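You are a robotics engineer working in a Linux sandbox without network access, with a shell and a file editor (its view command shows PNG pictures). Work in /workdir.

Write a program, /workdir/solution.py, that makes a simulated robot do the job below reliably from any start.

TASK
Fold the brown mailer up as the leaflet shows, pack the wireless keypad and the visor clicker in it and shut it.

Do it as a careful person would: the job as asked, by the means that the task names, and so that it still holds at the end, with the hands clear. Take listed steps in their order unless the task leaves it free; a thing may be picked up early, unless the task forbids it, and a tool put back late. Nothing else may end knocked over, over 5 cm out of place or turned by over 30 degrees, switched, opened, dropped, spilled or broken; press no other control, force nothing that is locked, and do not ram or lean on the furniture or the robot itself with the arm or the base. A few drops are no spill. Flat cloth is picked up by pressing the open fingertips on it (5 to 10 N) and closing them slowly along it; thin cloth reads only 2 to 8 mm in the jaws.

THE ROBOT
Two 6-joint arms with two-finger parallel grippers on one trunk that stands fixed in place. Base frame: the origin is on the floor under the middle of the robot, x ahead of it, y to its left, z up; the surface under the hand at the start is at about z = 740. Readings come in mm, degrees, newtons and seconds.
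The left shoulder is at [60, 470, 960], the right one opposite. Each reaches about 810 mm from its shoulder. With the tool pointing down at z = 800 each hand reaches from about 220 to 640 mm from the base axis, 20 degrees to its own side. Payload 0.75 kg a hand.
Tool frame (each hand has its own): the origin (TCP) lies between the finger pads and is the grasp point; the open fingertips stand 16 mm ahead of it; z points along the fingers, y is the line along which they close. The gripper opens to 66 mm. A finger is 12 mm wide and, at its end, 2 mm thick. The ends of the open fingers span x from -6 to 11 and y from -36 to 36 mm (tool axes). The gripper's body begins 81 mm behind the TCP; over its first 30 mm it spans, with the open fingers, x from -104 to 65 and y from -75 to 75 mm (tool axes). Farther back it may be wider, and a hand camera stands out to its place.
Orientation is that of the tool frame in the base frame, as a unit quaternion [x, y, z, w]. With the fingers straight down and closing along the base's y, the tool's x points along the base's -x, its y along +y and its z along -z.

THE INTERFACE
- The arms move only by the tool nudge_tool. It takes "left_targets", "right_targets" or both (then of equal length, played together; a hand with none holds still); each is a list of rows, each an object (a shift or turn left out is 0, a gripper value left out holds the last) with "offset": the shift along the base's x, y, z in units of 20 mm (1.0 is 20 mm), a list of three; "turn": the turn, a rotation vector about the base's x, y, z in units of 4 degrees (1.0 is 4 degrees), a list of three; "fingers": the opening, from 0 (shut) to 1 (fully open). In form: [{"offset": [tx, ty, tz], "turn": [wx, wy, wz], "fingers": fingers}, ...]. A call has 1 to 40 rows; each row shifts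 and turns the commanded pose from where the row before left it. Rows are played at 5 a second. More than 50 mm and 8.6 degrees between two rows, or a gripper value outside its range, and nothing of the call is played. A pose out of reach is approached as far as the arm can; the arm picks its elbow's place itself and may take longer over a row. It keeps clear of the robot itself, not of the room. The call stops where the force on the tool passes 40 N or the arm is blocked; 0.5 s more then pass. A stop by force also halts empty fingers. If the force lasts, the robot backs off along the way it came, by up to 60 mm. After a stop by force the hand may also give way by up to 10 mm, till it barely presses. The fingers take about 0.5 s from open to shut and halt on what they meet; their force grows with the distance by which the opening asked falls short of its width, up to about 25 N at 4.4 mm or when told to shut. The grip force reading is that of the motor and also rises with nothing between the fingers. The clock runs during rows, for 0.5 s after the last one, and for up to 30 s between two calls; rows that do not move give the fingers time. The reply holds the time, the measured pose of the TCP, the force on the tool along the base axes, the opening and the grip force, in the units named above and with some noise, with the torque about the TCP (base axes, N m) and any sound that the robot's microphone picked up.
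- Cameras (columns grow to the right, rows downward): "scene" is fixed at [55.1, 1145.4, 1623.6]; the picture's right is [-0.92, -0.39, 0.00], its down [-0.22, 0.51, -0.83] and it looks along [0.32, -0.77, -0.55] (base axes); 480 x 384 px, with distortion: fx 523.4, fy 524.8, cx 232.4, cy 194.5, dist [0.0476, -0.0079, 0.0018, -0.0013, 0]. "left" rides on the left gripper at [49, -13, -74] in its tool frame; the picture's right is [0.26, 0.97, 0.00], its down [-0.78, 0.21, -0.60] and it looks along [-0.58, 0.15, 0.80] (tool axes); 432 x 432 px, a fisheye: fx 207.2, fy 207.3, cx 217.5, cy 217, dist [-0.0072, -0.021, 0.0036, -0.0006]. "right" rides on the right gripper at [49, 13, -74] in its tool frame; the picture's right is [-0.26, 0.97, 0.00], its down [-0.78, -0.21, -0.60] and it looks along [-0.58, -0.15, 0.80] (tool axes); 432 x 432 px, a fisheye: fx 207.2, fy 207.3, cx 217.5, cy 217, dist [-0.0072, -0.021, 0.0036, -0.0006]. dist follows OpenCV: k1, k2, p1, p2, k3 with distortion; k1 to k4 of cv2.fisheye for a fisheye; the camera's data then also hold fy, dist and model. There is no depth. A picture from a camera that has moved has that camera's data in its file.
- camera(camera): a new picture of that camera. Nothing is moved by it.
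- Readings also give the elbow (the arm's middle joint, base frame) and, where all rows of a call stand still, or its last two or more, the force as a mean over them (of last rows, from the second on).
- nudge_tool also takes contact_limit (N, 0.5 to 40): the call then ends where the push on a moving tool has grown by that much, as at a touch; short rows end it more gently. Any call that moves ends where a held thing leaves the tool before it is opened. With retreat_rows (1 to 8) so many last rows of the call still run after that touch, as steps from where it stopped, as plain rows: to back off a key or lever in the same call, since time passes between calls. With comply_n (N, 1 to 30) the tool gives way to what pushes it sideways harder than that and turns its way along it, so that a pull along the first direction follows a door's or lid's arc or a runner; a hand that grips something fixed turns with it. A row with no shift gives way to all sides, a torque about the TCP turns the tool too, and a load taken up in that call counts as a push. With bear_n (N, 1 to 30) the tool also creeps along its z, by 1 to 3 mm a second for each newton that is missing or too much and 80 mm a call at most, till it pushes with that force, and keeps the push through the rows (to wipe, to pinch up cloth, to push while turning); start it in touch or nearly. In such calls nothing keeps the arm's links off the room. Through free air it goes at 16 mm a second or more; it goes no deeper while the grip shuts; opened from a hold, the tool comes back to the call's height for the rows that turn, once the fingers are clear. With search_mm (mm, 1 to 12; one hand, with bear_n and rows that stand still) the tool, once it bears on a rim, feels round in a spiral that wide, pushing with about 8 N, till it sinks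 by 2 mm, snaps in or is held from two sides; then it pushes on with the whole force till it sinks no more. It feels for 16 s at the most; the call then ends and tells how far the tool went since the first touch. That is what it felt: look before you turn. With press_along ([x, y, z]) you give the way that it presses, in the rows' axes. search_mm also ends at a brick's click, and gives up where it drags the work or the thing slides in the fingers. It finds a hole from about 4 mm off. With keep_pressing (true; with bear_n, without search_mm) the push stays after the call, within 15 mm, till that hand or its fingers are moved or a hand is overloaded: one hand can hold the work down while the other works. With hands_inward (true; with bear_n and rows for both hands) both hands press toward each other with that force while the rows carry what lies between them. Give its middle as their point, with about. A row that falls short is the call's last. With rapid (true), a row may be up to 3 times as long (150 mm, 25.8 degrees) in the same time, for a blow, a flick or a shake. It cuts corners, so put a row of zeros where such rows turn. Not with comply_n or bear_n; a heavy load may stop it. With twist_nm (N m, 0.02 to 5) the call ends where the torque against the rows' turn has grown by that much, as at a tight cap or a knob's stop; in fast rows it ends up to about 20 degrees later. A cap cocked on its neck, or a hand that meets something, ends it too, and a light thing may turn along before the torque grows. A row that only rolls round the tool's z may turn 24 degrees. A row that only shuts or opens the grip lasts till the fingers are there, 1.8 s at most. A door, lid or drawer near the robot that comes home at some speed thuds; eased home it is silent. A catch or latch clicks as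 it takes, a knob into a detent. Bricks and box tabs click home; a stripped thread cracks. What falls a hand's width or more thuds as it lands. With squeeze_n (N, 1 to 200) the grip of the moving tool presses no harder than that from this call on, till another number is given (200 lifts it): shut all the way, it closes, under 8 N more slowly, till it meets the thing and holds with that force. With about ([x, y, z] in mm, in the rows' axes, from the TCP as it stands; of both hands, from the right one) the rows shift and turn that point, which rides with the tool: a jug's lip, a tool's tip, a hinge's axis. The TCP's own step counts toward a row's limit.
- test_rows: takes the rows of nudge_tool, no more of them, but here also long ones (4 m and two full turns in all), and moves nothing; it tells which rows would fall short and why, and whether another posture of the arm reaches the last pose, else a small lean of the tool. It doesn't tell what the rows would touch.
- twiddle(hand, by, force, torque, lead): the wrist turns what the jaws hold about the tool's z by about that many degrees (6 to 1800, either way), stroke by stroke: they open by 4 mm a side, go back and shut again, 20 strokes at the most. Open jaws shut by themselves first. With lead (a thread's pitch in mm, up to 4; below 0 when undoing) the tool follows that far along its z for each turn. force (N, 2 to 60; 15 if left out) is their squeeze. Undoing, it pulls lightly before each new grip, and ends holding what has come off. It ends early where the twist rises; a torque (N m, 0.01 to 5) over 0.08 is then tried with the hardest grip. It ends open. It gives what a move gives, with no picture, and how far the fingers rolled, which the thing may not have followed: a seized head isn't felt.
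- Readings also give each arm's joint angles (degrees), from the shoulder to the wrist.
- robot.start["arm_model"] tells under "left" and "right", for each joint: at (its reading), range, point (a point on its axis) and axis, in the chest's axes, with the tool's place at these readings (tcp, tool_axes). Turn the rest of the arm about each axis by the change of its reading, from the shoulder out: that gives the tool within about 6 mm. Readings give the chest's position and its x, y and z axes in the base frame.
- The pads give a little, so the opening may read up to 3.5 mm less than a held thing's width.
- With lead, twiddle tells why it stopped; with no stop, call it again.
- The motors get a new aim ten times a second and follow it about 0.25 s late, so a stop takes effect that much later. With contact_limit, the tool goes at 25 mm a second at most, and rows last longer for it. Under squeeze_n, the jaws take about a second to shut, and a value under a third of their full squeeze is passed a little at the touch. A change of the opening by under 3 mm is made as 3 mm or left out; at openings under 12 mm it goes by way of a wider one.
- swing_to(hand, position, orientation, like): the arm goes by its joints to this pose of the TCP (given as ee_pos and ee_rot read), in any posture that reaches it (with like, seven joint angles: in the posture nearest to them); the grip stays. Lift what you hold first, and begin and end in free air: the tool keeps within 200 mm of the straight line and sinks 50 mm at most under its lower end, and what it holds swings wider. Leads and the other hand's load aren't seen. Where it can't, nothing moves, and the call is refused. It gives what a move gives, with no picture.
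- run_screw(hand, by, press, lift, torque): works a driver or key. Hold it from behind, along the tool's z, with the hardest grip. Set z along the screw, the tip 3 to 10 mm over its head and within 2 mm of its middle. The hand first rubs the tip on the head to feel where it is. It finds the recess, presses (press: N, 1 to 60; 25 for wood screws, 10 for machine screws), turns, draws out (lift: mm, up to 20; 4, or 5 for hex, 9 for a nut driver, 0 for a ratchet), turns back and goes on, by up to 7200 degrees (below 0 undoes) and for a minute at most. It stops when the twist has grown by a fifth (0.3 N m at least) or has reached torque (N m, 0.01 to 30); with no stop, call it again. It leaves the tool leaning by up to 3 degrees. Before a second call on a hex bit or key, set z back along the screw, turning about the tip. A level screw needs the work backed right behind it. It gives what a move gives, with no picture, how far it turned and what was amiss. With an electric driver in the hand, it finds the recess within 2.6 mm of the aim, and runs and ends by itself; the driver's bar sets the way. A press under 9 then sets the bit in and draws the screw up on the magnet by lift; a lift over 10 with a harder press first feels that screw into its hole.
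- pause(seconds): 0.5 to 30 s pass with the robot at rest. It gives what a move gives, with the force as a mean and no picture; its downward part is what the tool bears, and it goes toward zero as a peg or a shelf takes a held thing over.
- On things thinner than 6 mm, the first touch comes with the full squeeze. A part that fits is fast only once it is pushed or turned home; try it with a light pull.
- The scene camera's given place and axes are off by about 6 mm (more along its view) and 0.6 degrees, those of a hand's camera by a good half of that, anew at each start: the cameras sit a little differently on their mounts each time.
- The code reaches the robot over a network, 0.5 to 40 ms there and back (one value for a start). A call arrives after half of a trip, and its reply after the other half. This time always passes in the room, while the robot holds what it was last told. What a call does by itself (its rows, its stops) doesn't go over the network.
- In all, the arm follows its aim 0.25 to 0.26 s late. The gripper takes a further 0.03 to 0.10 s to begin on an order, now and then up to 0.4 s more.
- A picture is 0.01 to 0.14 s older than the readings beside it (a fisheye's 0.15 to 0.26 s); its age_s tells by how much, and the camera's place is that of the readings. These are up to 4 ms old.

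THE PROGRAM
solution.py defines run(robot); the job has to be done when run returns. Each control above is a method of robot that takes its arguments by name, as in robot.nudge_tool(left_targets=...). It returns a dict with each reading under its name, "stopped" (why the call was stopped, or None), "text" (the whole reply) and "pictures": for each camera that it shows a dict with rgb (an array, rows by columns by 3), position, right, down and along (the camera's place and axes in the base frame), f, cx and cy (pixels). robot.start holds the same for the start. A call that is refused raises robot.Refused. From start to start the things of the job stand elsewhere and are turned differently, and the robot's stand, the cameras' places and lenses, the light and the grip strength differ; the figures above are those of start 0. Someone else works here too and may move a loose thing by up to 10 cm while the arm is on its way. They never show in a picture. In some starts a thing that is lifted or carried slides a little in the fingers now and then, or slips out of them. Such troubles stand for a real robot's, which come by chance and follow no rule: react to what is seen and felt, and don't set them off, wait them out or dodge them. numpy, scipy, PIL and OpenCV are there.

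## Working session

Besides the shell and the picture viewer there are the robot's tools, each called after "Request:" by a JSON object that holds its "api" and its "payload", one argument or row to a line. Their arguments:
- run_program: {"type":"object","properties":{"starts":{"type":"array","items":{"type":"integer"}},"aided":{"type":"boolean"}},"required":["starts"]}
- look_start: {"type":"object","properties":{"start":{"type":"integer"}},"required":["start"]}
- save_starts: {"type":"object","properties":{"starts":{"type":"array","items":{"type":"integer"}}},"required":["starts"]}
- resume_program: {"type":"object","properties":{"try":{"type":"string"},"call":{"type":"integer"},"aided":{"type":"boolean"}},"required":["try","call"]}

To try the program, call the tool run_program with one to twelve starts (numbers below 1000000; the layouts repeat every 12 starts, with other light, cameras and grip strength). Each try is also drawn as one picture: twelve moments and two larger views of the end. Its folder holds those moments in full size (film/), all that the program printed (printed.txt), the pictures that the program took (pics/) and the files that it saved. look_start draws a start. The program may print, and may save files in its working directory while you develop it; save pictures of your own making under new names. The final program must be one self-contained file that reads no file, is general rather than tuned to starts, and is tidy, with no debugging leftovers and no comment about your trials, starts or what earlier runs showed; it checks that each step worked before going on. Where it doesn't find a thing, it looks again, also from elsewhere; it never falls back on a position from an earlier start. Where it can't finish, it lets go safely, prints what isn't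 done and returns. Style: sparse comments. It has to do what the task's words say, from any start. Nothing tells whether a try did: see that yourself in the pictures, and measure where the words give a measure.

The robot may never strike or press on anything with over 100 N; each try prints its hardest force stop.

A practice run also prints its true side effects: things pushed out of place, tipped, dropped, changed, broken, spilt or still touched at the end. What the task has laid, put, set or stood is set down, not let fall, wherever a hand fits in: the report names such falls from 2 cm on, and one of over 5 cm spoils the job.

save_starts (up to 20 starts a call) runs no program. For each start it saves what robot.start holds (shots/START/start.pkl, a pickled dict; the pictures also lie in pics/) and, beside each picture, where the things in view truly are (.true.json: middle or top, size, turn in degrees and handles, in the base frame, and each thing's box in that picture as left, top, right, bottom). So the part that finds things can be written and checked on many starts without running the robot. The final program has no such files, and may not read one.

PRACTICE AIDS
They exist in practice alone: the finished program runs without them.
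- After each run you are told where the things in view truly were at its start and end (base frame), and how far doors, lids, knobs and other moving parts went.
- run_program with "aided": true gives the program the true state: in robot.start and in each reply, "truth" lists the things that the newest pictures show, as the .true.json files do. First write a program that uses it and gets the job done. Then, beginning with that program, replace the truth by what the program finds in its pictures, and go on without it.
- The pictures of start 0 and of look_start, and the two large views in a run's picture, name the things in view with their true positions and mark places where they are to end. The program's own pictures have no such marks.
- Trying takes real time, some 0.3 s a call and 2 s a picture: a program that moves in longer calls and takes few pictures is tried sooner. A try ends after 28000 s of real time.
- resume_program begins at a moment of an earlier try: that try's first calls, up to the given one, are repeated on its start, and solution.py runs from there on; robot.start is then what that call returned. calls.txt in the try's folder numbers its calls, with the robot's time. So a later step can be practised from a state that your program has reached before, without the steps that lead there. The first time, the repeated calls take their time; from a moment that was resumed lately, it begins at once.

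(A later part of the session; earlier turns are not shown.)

```bash
cd /workdir && ls && ls src dev runs | head -120 && wc -l src/*.py dev/*.py
```

```text
dev
pics
runs
shots
solution.py
src
start0
tools_truth.py
v
dev:
__pycache__
base.py
cal1.py
cal19.pkl
cal2.py
cal55.pkl
e1.py
e2.py
e3.py
e4.py
e5.py
e5_walls.py
e6.py
e7.py
e8.py
e9.py
exp.py
fit0.py
fk.py
fr1.py
g1.py
g2.py
harness.py
kin.py
lib.py
mk.py
off.py
r1.py
r2.py
s2.py
sd.py
sheet.py
st.py
t1.py
t2.py
t3.py
t4.py
t5.py
t6.py
t7.py
t8.py
t9.py
top.py

runs:
002_start0
003_start0
005_start19
005_start55
006_start55
007_start55
008_start55
009_start55
010_start55
011_start55
012_start55
013_start55
014_start55
015_start55
016_start55
017_start55
018_start55
019_start55
020_start55
021_start55
022_start55
023_start55
024_start55
025_start19
025_start55
026_start55
027_start55
028_start55
029_start55
030_start55
031_start55
032_start55
033_start55
034_start55
035_start55
036_start55
037_start55
038_start55
039_start55
040_start55
041_start55
042_start55
043_start55
044_start55
045_start55
046_start55
047_start55
048_start55
049_start55
050_start55
051_start55
052_start55
053_start0
053_start1
053_start10
053_start11
053_start2
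053_start3
053_start4
053_start5
053_start6
053_start7
053_start8
053_start9

src:
a_geom.py
b_model.py
c_fit.py
d_arms.py
e_calib.py
f_shape.py
g_world.py
h_touch.py
   190 src/a_geom.py
    82 src/b_model.py
    80 src/c_fit.py
   225 src/d_arms.py
    49 src/e_calib.py
    88 src/f_shape.py
    76 src/g_world.py
   232 src/h_touch.py
    32 src/i_find.py
    30 dev/base.py
    20 dev/cal1.py
    23 dev/cal2.py
    33 dev/e1.py
    41 dev/e2.py
    31 dev/e3.py
    30 dev/e4.py
    34 dev/e5.py
    34 dev/e5_walls.py
    12 dev/e6.py
    30 dev/e7.py
    34 dev/e8.py
    19 dev/e9.py
    53 dev/exp.py
    46 dev/fit0.py
     9 dev/fk.py
    11 dev/fr1.py
    16 dev/g1.py
    25 dev/g2.py
    75 dev/harness.py
    40 dev/kin.py
  1054 dev/lib.py
     6 dev/mk.py
    40 dev/off.py
    12 dev/r1.py
     7 dev/r2.py
    89 dev/s2.py
     2 dev/sd.py
    18 dev/sheet.py
    55 dev/st.py
     8 dev/t1.py
     9 dev/t2.py
    10 dev/t3.py
    10 dev/t4.py
     5 dev/t5.py
     8 dev/t6.py
     6 dev/t7.py
    14 dev/t8.py
    10 dev/t9.py
    19 dev/top.py
  3082 total
```

```bash
cd /workdir && cat src/a_geom.py src/b_model.py
```

```text
import cv2
import numpy as np
from numpy.linalg import inv, norm
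from scipy.ndimage import gaussian_filter, map_coordinates
from scipy.optimize import least_squares
from scipy.spatial import ConvexHull
from scipy.spatial.transform import Rotation

TABLE = 740.0
HANDS = ("left", "right")
SIDE = {"left": -1, "right": 1}
OTHER = {"left": "right", "right": "left"}
UP = np.array([0.0, 0.0, 1.0])


class Trouble(Exception):
    """A step that could not be done."""


# ---------------------------------------------------------------- geometry

def pose(p=(0, 0, 0), R=np.eye(3)):
    T = np.eye(4)
    T[:3, :3], T[:3, 3] = R, p
    return T


def unit(v):
    v = np.asarray(v, float)
    return v / (norm(v, axis=-1, keepdims=True) + 1e-12)


def sin(deg):
    return np.sin(np.radians(deg))


def cos(deg):
    return np.cos(np.radians(deg))


def heading(v):
    return np.degrees(np.arctan2(v[1], v[0]))


def wrap(deg):
    return (deg + 180) % 360 - 180


def rot(axis, deg):
    R, i, j = np.eye(3), (axis + 1) % 3, (axis + 2) % 3
    R[i, i] = R[j, j] = cos(deg)
    R[j, i], R[i, j] = sin(deg), -sin(deg)
    return R


def turn(vector):
    return cv2.Rodrigues(np.radians(np.asarray(vector, float)))[0]


def turn_of(R):
    return Rotation.from_matrix(R[:3, :3]).as_rotvec(degrees=True)


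def aim(z, y):
    z, y = unit(z), np.asarray(y, float)
    y = unit(y - z * (y @ z))
    return np.array([np.cross(y, z), y, z]).T


def at(T, points):
    return np.asarray(points, float) @ T[:3, :3].T + T[:3, 3]


def small(x):
    return pose(x[:3], turn(x[3:6]))


def on_table(x, y, yaw):
    return pose((x, y, TABLE), rot(2, yaw))


def shifted(T, v):
    return pose(T[:3, 3] + v, T[:3, :3])


def between(A, B, t):
    R = turn(t * turn_of(B[:3, :3] @ A[:3, :3].T)) @ A[:3, :3]
    return pose(A[:3, 3] + t * (B[:3, 3] - A[:3, 3]), R)


DOWN = aim((0, 0, -1), (0, 1, 0))


# -------------------------------------------------------------- kinematics

Q_LOW = np.array([-175.0, -104, 2, -175, -105, -175])
Q_HIGH = np.array([175.0, 70, 178, 175, 126, 175])
FLANGE = aim((1, 0, 0), (0, 1, 0))
UPPER_ARM = np.hypot(60, 300)


def shoulder(hand):
    return np.array([60.0, -470.0 * SIDE[hand], 960.0])


def chain(hand, q):
    """The tool's pose, and a point and the axis of each joint."""
    s, p, R = SIDE[hand], shoulder(hand), np.eye(3)
    links = ((2, s, q[0], (0, 0, 0)), (1, 1, q[1], (60, 0, 300)), (1, 1, q[2] - 90, (200, 0, 0)),
             (0, s, q[3], (100, 0, 0)), (1, 1, q[4], (105, 0, 0)), (0, s, q[5], (95, 0, 0)))
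    points, axes = [], []
    for axis, sign, angle, link in links:
        points.append(p)
        axes.append(sign * R[:, axis])
        R = R @ rot(axis, sign * angle)
        p = p + R @ link
    return pose(p, R @ FLANGE), np.array(points), np.array(axes)


def forward(hand, q):
    return chain(hand, q)[0]


def postures(hand, T):
    """Both wrist postures that give this pose, whatever the joints' ranges."""
    s, w = SIDE[hand], T[:3, 3] - 200 * T[:3, 2] - shoulder(hand)
    r, d = np.hypot(w[0], w[1]), norm(w)
    if not 20 < d < UPPER_ARM + 299.9:
        return []
    lean = 90 - heading((r, w[2])) - np.degrees(np.arccos((UPPER_ARM ** 2 + d * d - 9e4) / (2 * UPPER_ARM * d)))
    q2 = lean - heading((300, 60))
    dip = heading((r - UPPER_ARM * sin(lean), UPPER_ARM * cos(lean) - w[2]))
    R = (rot(2, heading(w)) @ rot(1, dip)).T @ T[:3, :3] @ FLANGE.T
    bend = np.degrees(np.arccos(np.clip(R[0, 0], -1, 1)))
    return [np.array([s * heading(w), q2, dip + 90 - q2, s * heading((-k * R[2, 0], k * R[1, 0])), k * bend,
                      s * heading((k * R[0, 2], k * R[0, 1]))]) for k in (1, -1)]


# ----------------------------------------------------------------- cameras

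class View:
    """One picture with its lens and its place."""

    def __init__(self, picture):
        self.rgb = np.asarray(picture["rgb"])
        self.lens = picture
        self.fisheye = picture.get("model") == "fisheye"
        self.dist = np.array(picture.get("dist", np.zeros(5)), float)
        self.focus = np.array([picture["f"], picture.get("fy", picture["f"])])
        self.centre = np.array([picture["cx"], picture["cy"]])
        u, _, v = np.linalg.svd(np.array([picture["right"], picture["down"], picture["along"]], float).T)
        self.given = pose(picture["position"], u @ v)
        self.T = self.given
        self.smooth = gaussian_filter(self.rgb.astype(np.float32), (0.6, 0.6, 0))
        self.light = self.smooth.mean(2)
        self.white = np.percentile(self.light, 85)
        self.warm = (self.smooth[..., 0] - self.smooth[..., 2]) / (3 * self.light + 0.1 * self.white)

    def project(self, points, T=None):
        T = self.T if T is None else T
        Q, d = (np.asarray(points, float) - T[:3, 3]) @ T[:3, :3], self.dist
        if self.fisheye:
            r = np.hypot(Q[..., 0], Q[..., 1]) + 1e-9
            a = np.minimum(np.arctan2(r, Q[..., 2]), 1.7)
            b = a * a
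            xy = Q[..., :2] * (a * (1 + b * (d[0] + b * (d[1] + b * (d[2] + b * d[3])))) / r)[..., None]
        else:
            x, y = np.moveaxis(np.clip(Q[..., :2] / np.maximum(Q[..., 2:], 1), -1.2, 1.2), -1, 0)
            b = x * x + y * y
            k = 1 + b * (d[0] + b * (d[1] + b * d[4]))
            xy = np.stack([x * k + 2 * d[2] * x * y + d[3] * (b + 2 * x * x),
                           y * k + d[2] * (b + 2 * y * y) + 2 * d[3] * x * y], -1)
        return xy * self.focus + self.centre

    def rays(self, pixels, T=None):
        T = self.T if T is None else T
        want = (np.asarray(pixels, float) - self.centre) / self.focus
        xy = want.copy()
        for _ in range(7):
            r = norm(xy, axis=-1, keepdims=True) + 1e-9
            D = np.concatenate([xy * np.sin(r) / r, np.cos(r)] if self.fisheye else [xy, np.ones_like(r)], -1)
            xy += want - (self.project(100 * D, np.eye(4)) - self.centre) / self.focus
        return unit(D) @ T[:3, :3].T

    def inside(self, pixels, border=3):
        ok = np.all((pixels > border) & (pixels < np.array(self.light.shape[::-1]) - 1 - border), -1)
        return ok & (norm(pixels - self.centre, axis=-1) < 218 - border) if self.fisheye else ok

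    def sample(self, layer, pixels):
        return map_coordinates(layer, [pixels[..., 1], pixels[..., 0]], order=1, mode="nearest")


# -------------------------------------------------------------- the mailer
# Its frame lies on the table under the middle of the floor panel: x to the right, y toward the lid.

CARD = 3.0
HALF_X, HALF_Y, WALL = 88.5, 56.5, 61.0


def both_halves(half):
    return half + [(-x, y) for x, y in reversed(half)]


def blank():
    """Panel name: parent, a point of its crease, the way it lies from there, its outline."""
    panels = {
        "floor": (None, (0, 0), (0, 1), both_halves([(88.5, -56.5), (88.5, 56.5)])),
        "front": ("floor", (0, -56.5), (0, -1), both_halves([(85, -117.3), (85, -56.5)])),
        "back": ("floor", (0, 56.5), (0, 1), both_halves([(85, 56.5), (85, 117.5)])),
        "lid": ("back", (0, 117.5), (0, 1), both_halves([(77, 117.5), (77, 227)])),
        "tuck": ("lid", (0, 227), (0, 1), both_halves([(72, 227), (72, 264), (69.5, 273), (63, 279.5), (54, 282)])),
    }
    ear = [(85, 59), (133, 59), (137, 63), (137, 99.5), (113, 114.5), (85, 114.5)]
    wing = [(77, 120), (90, 123), (102, 130), (112, 139.5), (121, 151.5), (128, 166), (128, 202.5), (77, 221.5)]
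    for hand, s in SIDE.items():
        for name, parent, x, outline in (
                ("front ear", "front", 85, [(x, -y) for x, y in reversed(ear)]),
                ("back ear", "back", 85, ear),
                ("outer", "floor", 88.5, [(88.5, -57.7), (149.3, -57.7), (149.3, 57.7), (88.5, 57.7)]),
                ("top", hand + " outer", 149.3, [(149.3, -53.7), (156.3, -53.7), (156.3, 53.7), (149.3, 53.7)]),
                ("inner", hand + " top", 156.3, [(156.3, -53.7), (215, -51.7), (215, 51.7), (156.3, 53.7)]),
                ("wing", "lid", 77, wing)):
            panels[hand + " " + name] = (parent, (s * x, 0), (s, 0), [(s * a, b) for a, b in outline[::s]])
    return {name: (parent, np.array([*crease, CARD / 2]), np.array([*way, 0.0]), np.array(outline, float))
            for name, (parent, crease, way, outline) in panels.items()}


PANELS = blank()
CREASES = [name for name in PANELS if name != "floor"]


def unfold(M, angles):
    """For each panel, the transform from the flat blank to where it is now."""
    frames = {"floor": M}
    for name in CREASES:
        parent, crease, way, _ = PANELS[name]
        R = turn(np.cross(way, UP) * angles.get(name, 0.0))
        frames[name] = frames[parent] @ pose(crease - R @ crease, R)
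    return frames


def rim_samples(step=5.0):
    """Points along each panel's outline: the panel, the point, the outward normal."""
    rows = []
    for k, (_, _, _, outline) in enumerate(PANELS.values()):
        for a, b in zip(outline, np.roll(outline, -1, 0)):
            n, out = int(norm(b - a) / step), unit((b[1] - a[1], a[0] - b[0]))
            rows += [(k, *(a + (b - a) * (i + 0.5) / n), CARD / 2, *out, 0) for i in range(n)]
    rows = np.array(rows)
    return rows[:, 0].astype(int), rows[:, 1:4], rows[:, 4:7]


RIM_PANEL, RIM_POINT, RIM_OUT = rim_samples()


def depth_in(outline, xy):
    """How far points lie inside a convex outline."""
    edge = np.roll(outline, -1, 0) - outline
    out = unit(edge[:, ::-1] * (1, -1))
    return ((outline * out).sum(1) - xy @ out.T).min(-1)


def cast(frames, eye, rays, grow=0.0):
    """For each ray, the distance to the first panel that it meets, and that panel's number."""
    best, which = np.full(len(rays), np.inf), np.full(len(rays), -1)
    for k, name in enumerate(PANELS):
        F = frames[name]
        o, d = (eye - F[:3, 3]) @ F[:3, :3], rays @ F[:3, :3]
        t = (CARD / 2 - o[2]) / np.where(np.abs(d[:, 2]) < 1e-6, 1e-6, d[:, 2])
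        hit = (t > 0) & (t < best) & (depth_in(PANELS[name][3], o[:2] + t[:, None] * d[:, :2]) > -grow)
        best[hit], which[hit] = t[hit], k
    return best, which
```

```bash
cd /workdir && cat src/c_fit.py src/d_arms.py src/e_calib.py
```

```text
# ------------------------------------------------- fitting it to pictures

def rim_now(frames, index, lift):
    F = np.array([frames[name] for name in PANELS])[RIM_PANEL[index]]
    return np.einsum("nij,nj->ni", F[:, :3, :3], RIM_POINT[index] + lift[:, None] * UP) + F[:, :3, 3]


def silhouette(view, frames):
    """The rim samples that show against the background: number, face, pixel, outward way in the picture."""
    index, eye = np.arange(len(RIM_PANEL)), view.T[:3, 3]
    R = np.array([frames[name][:3, :3] for name in PANELS])[RIM_PANEL]
    P = rim_now(frames, index, np.zeros(len(index)))
    out, face = np.einsum("nij,nj->ni", R, RIM_OUT), R[:, :, 2]
    sight = unit(P - eye)
    across = unit(np.cross(sight, np.cross(face, out)))
    across *= np.sign((across * out).sum(1))[:, None]
    lift = CARD / 2 * np.sign((across * face).sum(1))
    P = P + lift[:, None] * face
    far = norm(P - eye, axis=1)
    beside = unit(P + across * (3.5 * far / view.focus[0] + 1.5)[:, None] - eye)
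    pixel = view.project(P)
    along = unit(view.project(P + 0.5 * np.cross(face, out)) - pixel)
    way = along[:, ::-1] * (1, -1)
    way *= np.sign(((view.project(P + 0.5 * across) - pixel) * way).sum(1))[:, None]
    ok = (cast(frames, eye, beside)[1] < 0) & view.inside(pixel, 5) & (np.abs((sight * face).sum(1)) > 0.15)
    return index[ok], lift[ok], pixel[ok], way[ok]


def match_edges(view, frames, reach):
    """Seeks the step from brown to not brown near each silhouette sample."""
    index, lift, pixel, way = silhouette(view, frames)
    steps = np.arange(-reach - 2, reach + 2.1, 0.5)
    line = pixel[:, None] + way[:, None] * steps[:, None]
    warm, light = view.sample(view.warm, line), view.sample(view.light, line)
    lit = view.inside(line) & (light > 0.36 * view.white)
    drop = (warm[:, :-8] - warm[:, 8:]) * lit[:, :-8] * lit[:, 8:]
    slope = warm[:, 3:-5] - warm[:, 5:-3]
    k = np.clip(((drop > 0.045) * slope).argmax(1), 1, slope.shape[1] - 2)
    i = np.arange(len(k))
    a, b, c = slope[i, k - 1], slope[i, k], slope[i, k + 1]
    offset = steps[k + 4] + 0.25 * np.clip((a - c) / np.minimum(a - 2 * b + c, -1e-9), -1, 1)
    ok = drop[i, k] > 0.045
    seen = lit[:, len(steps) // 2 - 4] & lit[:, len(steps) // 2 + 4]
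    return index[ok], lift[ok], (pixel + way * offset[:, None])[ok], way[ok], int(seen.sum())


def locate_camera(view, frames, reach=28):
    """Moves the view's camera till the mailer's outline fits. Returns the number and share of samples that do."""
    for r in [r for r in (28, 20, 12, 6) if r <= reach] + [3, 2]:
        index, lift, found, way, seen = match_edges(view, frames, r)
        if len(index) < 40:
            return 0, 0.0
        P = rim_now(frames, index, lift)
        fit = least_squares(lambda x: ((view.project(P, view.T @ small(x)) - found) * way).sum(1),
                            np.zeros(6), loss="cauchy", f_scale=max(0.5, r / 6), max_nfev=12)
        view.T = view.T @ small(fit.x)
    good = np.abs(fit.fun) < 1
    view.matches = index[good], lift[good], found[good], way[good]
    return int(good.sum()), good.sum() / max(seen, 1)


def fit_mailer(views, M, angles, free=(), reaches=(12, 6, 3, 2)):
    """Fits the mailer's place, and the free creases, to views. Returns them with the share of samples that fit."""
    def state(x):
        return M @ pose((x[0], x[1], 0), rot(2, x[2])), {**angles, **{n: angles.get(n, 0) + d for n, d in zip(free, x[3:])}}

    def misses(x):
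        frames = unfold(*state(x))
        return np.concatenate([((view.project(rim_now(frames, index, lift)) - found) * way).sum(1)
                               for view, (index, lift, found, way, _) in zip(views, matches)] + [x / spread])

    x, spread = np.zeros(3 + len(free)), np.array([15, 15, 8] + [20] * len(free))
    for reach in reaches:
        frames = unfold(*state(x))
        matches = [match_edges(view, frames, reach) for view in views]
        fit = least_squares(misses, x, loss="cauchy", f_scale=max(0.7, reach / 5), max_nfev=8)
        x = fit.x
    return *state(x), (np.abs(fit.fun[:-len(x)]) < 1.5).sum() / max(1, sum(m[4] for m in matches))


# ---------------------------------------------------------------- the arms

STIFFNESS = np.array([2.8, 3.9, 5, 3, 3, 3])  # N m per degree
SAG = np.array([[0, 0.29, 0, 0.8, 0, 0], [0, 0.13, 0, 0.42, 0, 0]])  # degrees per N m of weight, each way


class Arm:
    """One arm: its calibration, the pose that it is told and the lag of its joints."""

    SPREAD = np.array([3, 3, 3, 4, 4, 4, 8, 8, 6, 3.5, 3.5, 8, 0.35, 0.35, 0.35])

    def __init__(self, hand, reply):
        self.hand = hand
        self.error = np.zeros(15)  # joint zeros, shift of the foot, camera mount
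        self.lag = np.array([[-0.22, -0.1, -0.55, -0.05, -0.35, -0.25], [0.06, 0.8, 0.0, 0.2, 0.2, 0.15]])
        self.way = np.zeros(6)
        self.push = np.zeros(3)  # the force that the fingertips are to exert
        self.opening = 66.0
        self.lost = False  # whether a stop has left the commanded pose in doubt
        self.update(reply)
        self.told = self.read
        self.goal = self.q

    def update(self, reply):
        h = self.hand
        self.read = pose(reply[h + "_ee_pos"], Rotation.from_quat(reply[h + "_ee_rot"]).as_matrix())
        self.angles = np.delete(np.array(reply[h + "_joint angles"], float), 2)
        self.width = reply[h + "_grip_width"]
        self.force = np.array(reply.get(h + "_mean force", reply[h + "_ft_force"]), float)

    def corrected(self, read, angles, error):
        nominal, true = forward(self.hand, angles), forward(self.hand, angles + error[:6])
        return pose(read[:3, 3] + (true - nominal)[:3, 3] + error[6:9], true[:3, :3] @ nominal[:3, :3].T @ read[:3, :3])

    @property
    def T(self):
        return self.corrected(self.read, self.angles, self.error)

    @property
    def q(self):
        found = self.postures(self.T)
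        return min(found, key=lambda q: np.abs(q - self.angles).sum()) if found else self.angles

    @property
    def target(self):
        return self.pose_at(self.goal)

    def pose_at(self, q):
        return shifted(forward(self.hand, q + self.error[:6]), self.error[6:9])

    def postures(self, T):
        return [q - self.error[:6] for q in postures(self.hand, shifted(T, -self.error[6:9]))]

    def solve(self, T, margin=2.0):
        """The joint readings for a true pose, with the wrist bent down and clear of its singularity."""
        for q in self.postures(T)[:1]:
            if q[4] > 8 + margin and np.all(q > Q_LOW + margin) and np.all(q < Q_HIGH - margin):
                return q
        return None

    def lead(self, q, way):
        T, points, axes = chain(self.hand, q)
        masses = ((0.9, 1, points[1:3].mean(0)), (0.8, 2, points[3]), (0.2, 3, points[4]), (0.8, 5, at(T, (0, 0, -110))))
        weight = sum(9.81e-3 * kg * np.cross(points - p, axes)[:, 2] * (np.arange(6) <= last) for kg, last, p in masses)
        lag = self.lag + SAG * weight
        load = np.cross(axes, at(T, TIP) - points) @ self.push / 1000 / STIFFNESS
        told = q + load + np.where(way == 0, lag.mean(0), np.where(way < 0, lag[0], lag[1]))
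        return forward(self.hand, np.clip(told, Q_LOW + 0.5, Q_HIGH - 0.5))


def rows_between(A, B):
    return int(max(norm(B[:3, 3] - A[:3, 3]) / 48, norm(turn_of(B @ inv(A))) / 8.3)) + 1


class Hands:
    """Moves both arms in true coordinates."""

    def __init__(self, robot):
        self.robot, self.reply, self.clicks = robot, robot.start, 0
        self.arms = {h: Arm(h, robot.start) for h in HANDS}

    def __getitem__(self, hand):
        return self.arms[hand]

    def take(self, reply):
        self.reply = reply
        self.clicks += reply["text"].count("click")
        for arm in self.arms.values():
            arm.update(reply)

    def swing(self, hand, q):
        arm = self[hand]
        T = arm.lead(q, np.zeros(6))
        try:
            self.take(self.robot.swing_to(hand=hand, position=T[:3, 3].tolist(), like=np.insert(q, 2, 0).tolist(),
                                          orientation=Rotation.from_matrix(T[:3, :3]).as_quat().tolist()))
        except self.robot.Refused:
            return False
        arm.told, arm.goal, arm.way, arm.lost = T, q, np.zeros(6), False
        return True

    def send(self, told, still=0, openings=None, **options):
        """Plays lists of commanded poses. Returns whether they ran to their end."""
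        count = max(map(len, told.values()))
        rows = {h: [] for h in told}
        now, before = {h: self[h].told for h in told}, {h: self[h].read for h in HANDS}
        for i in range(count):
            to = {h: path[min(i, len(path) - 1)] for h, path in told.items()}
            n = max(rows_between(now[h], to[h]) for h in told)
            for h in told:
                self[h].opening = self[h].opening if openings is None else float(openings[i])
                rows[h] += n * [{"offset": ((to[h] - now[h])[:3, 3] / (20 * n)).tolist(),
                                 "turn": (turn_of(to[h] @ inv(now[h])) / (4 * n)).tolist(),
                                 "fingers": self[h].opening / 66}]
            now = to
        for h in told:
            rows[h] += still * [{"fingers": self[h].opening / 66}]
        for i in range(0, len(rows[h]), 40):
            self.take(self.robot.nudge_tool(**{h + "_targets": r[i:i + 40] for h, r in rows.items()}, **options))
            if self.reply["stopped"] or "out of reach" in self.reply["text"]:
                self.interrupted(told, before)
                return False
        for h in told:
            self[h].told = now[h]
        return True

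    def interrupted(self, moving, before):
        """A stop sets both commanded poses to the measured ones; the idle hand is put back as it was."""
        for h in moving:
            arm = self[h]
            arm.goal, arm.way, arm.push, arm.lost = arm.q, np.zeros(6), np.zeros(3), True
            arm.told = arm.lead(arm.goal, arm.way)
        for h in HANDS:
            if h not in moving and self.reply["stopped"]:
                arm, wanted = self[h], self[h].told
                step = {"offset": ((wanted - before[h])[:3, 3] / 60).tolist(), "turn": (turn_of(wanted @ inv(before[h])) / 12).tolist()}
                self.take(self.robot.nudge_tool(**{h + "_targets": 3 * [step]}))

    def run(self, paths, still=0, pushes=None, **options):
        """Follows lists of joint readings, leading each joint by its friction. Pushes are forces along the way."""
        told = {}
        for h, path in paths.items():
            arm, told[h] = self[h], []
            last = arm.goal
            for i, q in enumerate(path):
                arm.push = arm.push if pushes is None else pushes[i]
                moved = np.abs(q - last) > 0.08
                arm.way = np.where(moved, np.sign(q - last), arm.way)
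                last = np.where(moved, q, last)
                told[h].append(arm.lead(q, arm.way))
            arm.goal = path[-1]
        return self.send(told, still, **options)

    def joint_path(self, hand, poses):
        path = [self[hand].solve(T, 0.5) for T in poses]
        if any(q is None for q in path):
            raise Trouble(f"the {hand} arm cannot reach")
        return path

    def line(self, hand, T, step=15.0, start=None):
        A = self[hand].target if start is None else start
        n = int(max(norm((T - A)[:3, 3]) / step, norm(turn_of(T @ inv(A))) / min(6.0, step))) + 1
        return [between(A, T, (i + 1) / n) for i in range(n)]

    def follow(self, hand, poses, still=0, **options):
        return self.run({hand: self.joint_path(hand, poses)}, still, **options)

    def move(self, hand, T, step=15.0, still=0, **options):
        return self.follow(hand, self.line(hand, T, step), still, **options)

    def arc(self, hand, q, start=None):
        start = self[hand].goal if start is None else start
        n = int(np.max(np.abs(q - start) * (1.8, 1.8, 1.8, 1, 1, 1)) / 7) + 1
        return [start + (q - start) * (i + 1) / n for i in range(n)]

    def settle(self, hand, within=1.0, tries=5):
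        """Works the friction out of a hand that is in free air."""
        arm = self[hand]
        for _ in range(tries):
            if norm(at(arm.T, (0, 0, 16)) - at(arm.target, (0, 0, 16))) < within:
                break
            miss = arm.goal - arm.q
            for j in np.flatnonzero(arm.way):
                k = int(arm.way[j] > 0)
                arm.lag[k, j] += np.clip(0.8 * miss[j], -0.7, 0.7) * (j not in (3, 5))
            arm.way = np.where(np.abs(miss) > (0.05, 0.06, 0.07, 0.3, 0.15, 0.5), np.sign(miss), 0)
            self.send({hand: [arm.lead(arm.goal, arm.way)]}, 1)
        arm.way = np.zeros(6)
        self.send({hand: [arm.lead(arm.goal, arm.way)]})
        return norm((arm.T - arm.target)[:3, 3])

    def touch(self, hand, way=-UP, most=16):
        """Creeps on till the fingertips are held back. Returns whether they were."""
        arm, start = self[hand], self[hand].target
        for step in range(2, most + 1, 2):
            self.follow(hand, [shifted(start, step * way)])
            if (at(arm.target, TIP) - at(arm.T, TIP)) @ way > 2.8:
                return True
        return False

    def press(self, hand, newtons):
        """Bears down where the hand is now."""
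        arm = self[hand]
        arm.goal, arm.way, arm.push = arm.q, np.array([0, np.sign(newtons), 0, 0, 0, 0]), -newtons * UP
        self.send({hand: [between(arm.told, arm.lead(arm.goal, arm.way), t) for t in (0.5, 1)]}, 1)

    def grip(self, hand, opening, **options):
        self[hand].opening = opening
        self.send({hand: [self[hand].told]}, 3, **options)
        return self[hand].width

    def look(self, camera):
        view = View(self.robot.camera(camera=camera)["pictures"][camera])
        view.camera = camera
        if camera in HANDS:
            arm = self[camera]
            view.read, view.angles = arm.read, arm.angles
            view.T = self.camera_pose(view, arm.error)
        return view

    def camera_pose(self, view, error):
        tool = self[view.camera].corrected(view.read, view.angles, error)
        return tool @ inv(view.read) @ view.given @ small(error[9:])


# ------------------------------------------------------------- calibration

def calibrate(hands, groups):
    """Fits both arms' errors to views of the flat blank. A group is [x, y, yaw] with the views taken there."""
    data = []
    for g, (_, views) in enumerate(groups):
        for view in views:
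            index, lift, found, way = [a[::3] for a in view.matches]
            data.append((g, view, RIM_POINT[index] + lift[:, None] * UP, found, way))
    first = np.ravel([place for place, _ in groups])

    def misses(x):
        errors = dict(zip(HANDS, x[:30].reshape(2, 15)))
        out = [x[:30] / np.tile(Arm.SPREAD, 2), (x[30:] - first) / 50]
        for g, view, P, found, way in data:
            T = hands.camera_pose(view, errors[view.camera])
            e = ((view.project(at(on_table(*x[30 + 3 * g:33 + 3 * g]), P), T) - found) * way).sum(1)
            out.append(0.7 * e / (1 + (e / 2) ** 2) ** 0.25)
        return np.concatenate(out)

    x = least_squares(misses, np.concatenate([hands[h].error for h in HANDS] + [first]), max_nfev=12).x
    for h, error in zip(HANDS, x[:30].reshape(2, 15)):
        hands[h].error = error
    for group, place in zip(groups, x[30:].reshape(-1, 3)):
        group[0] = place
    return np.sqrt(np.mean(misses(x)[len(x):] ** 2))


def viewpoints(arm, M, count):
    """Postures with well spread wrist angles whose camera sees the blank."""
    rng, found = np.random.default_rng(1), []
    for _ in range(2500):
        R = turn(rng.uniform(0, 45) * rot(2, rng.uniform(0, 360))[0]) @ rot(2, rng.uniform(0, 360)) @ DOWN
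        sight = R @ (-0.75, -0.15 * SIDE[arm.hand], 0.64)
        if sight[2] > -0.7:
            continue
        eye = at(M, (rng.uniform(-40, 40), rng.uniform(10, 70), 0)) + sight / sight[2] * rng.uniform(180, 250)
        T = pose(eye - R @ (49, 0, -74), R)
        q = arm.solve(T, 7)
        if q is not None and abs(q[3]) < 75 and T[2, 3] > 850 and 260 < T[0, 3] < 440 and at(T, (0, 0, -200))[0] > 190:
            found.append(q)
    found = np.array(found)
    chosen = [found[np.abs(found - np.median(found, 0)).sum(1).argmin()]]
    while len(chosen) < count:
        gaps = norm((found[:, None] - np.array(chosen)) * (2, 2, 1.5, 1, 1.3, 0.5), axis=2).min(1)
        chosen.append(found[gaps.argmax()])
    return sorted(chosen, key=lambda q: q[5])
```

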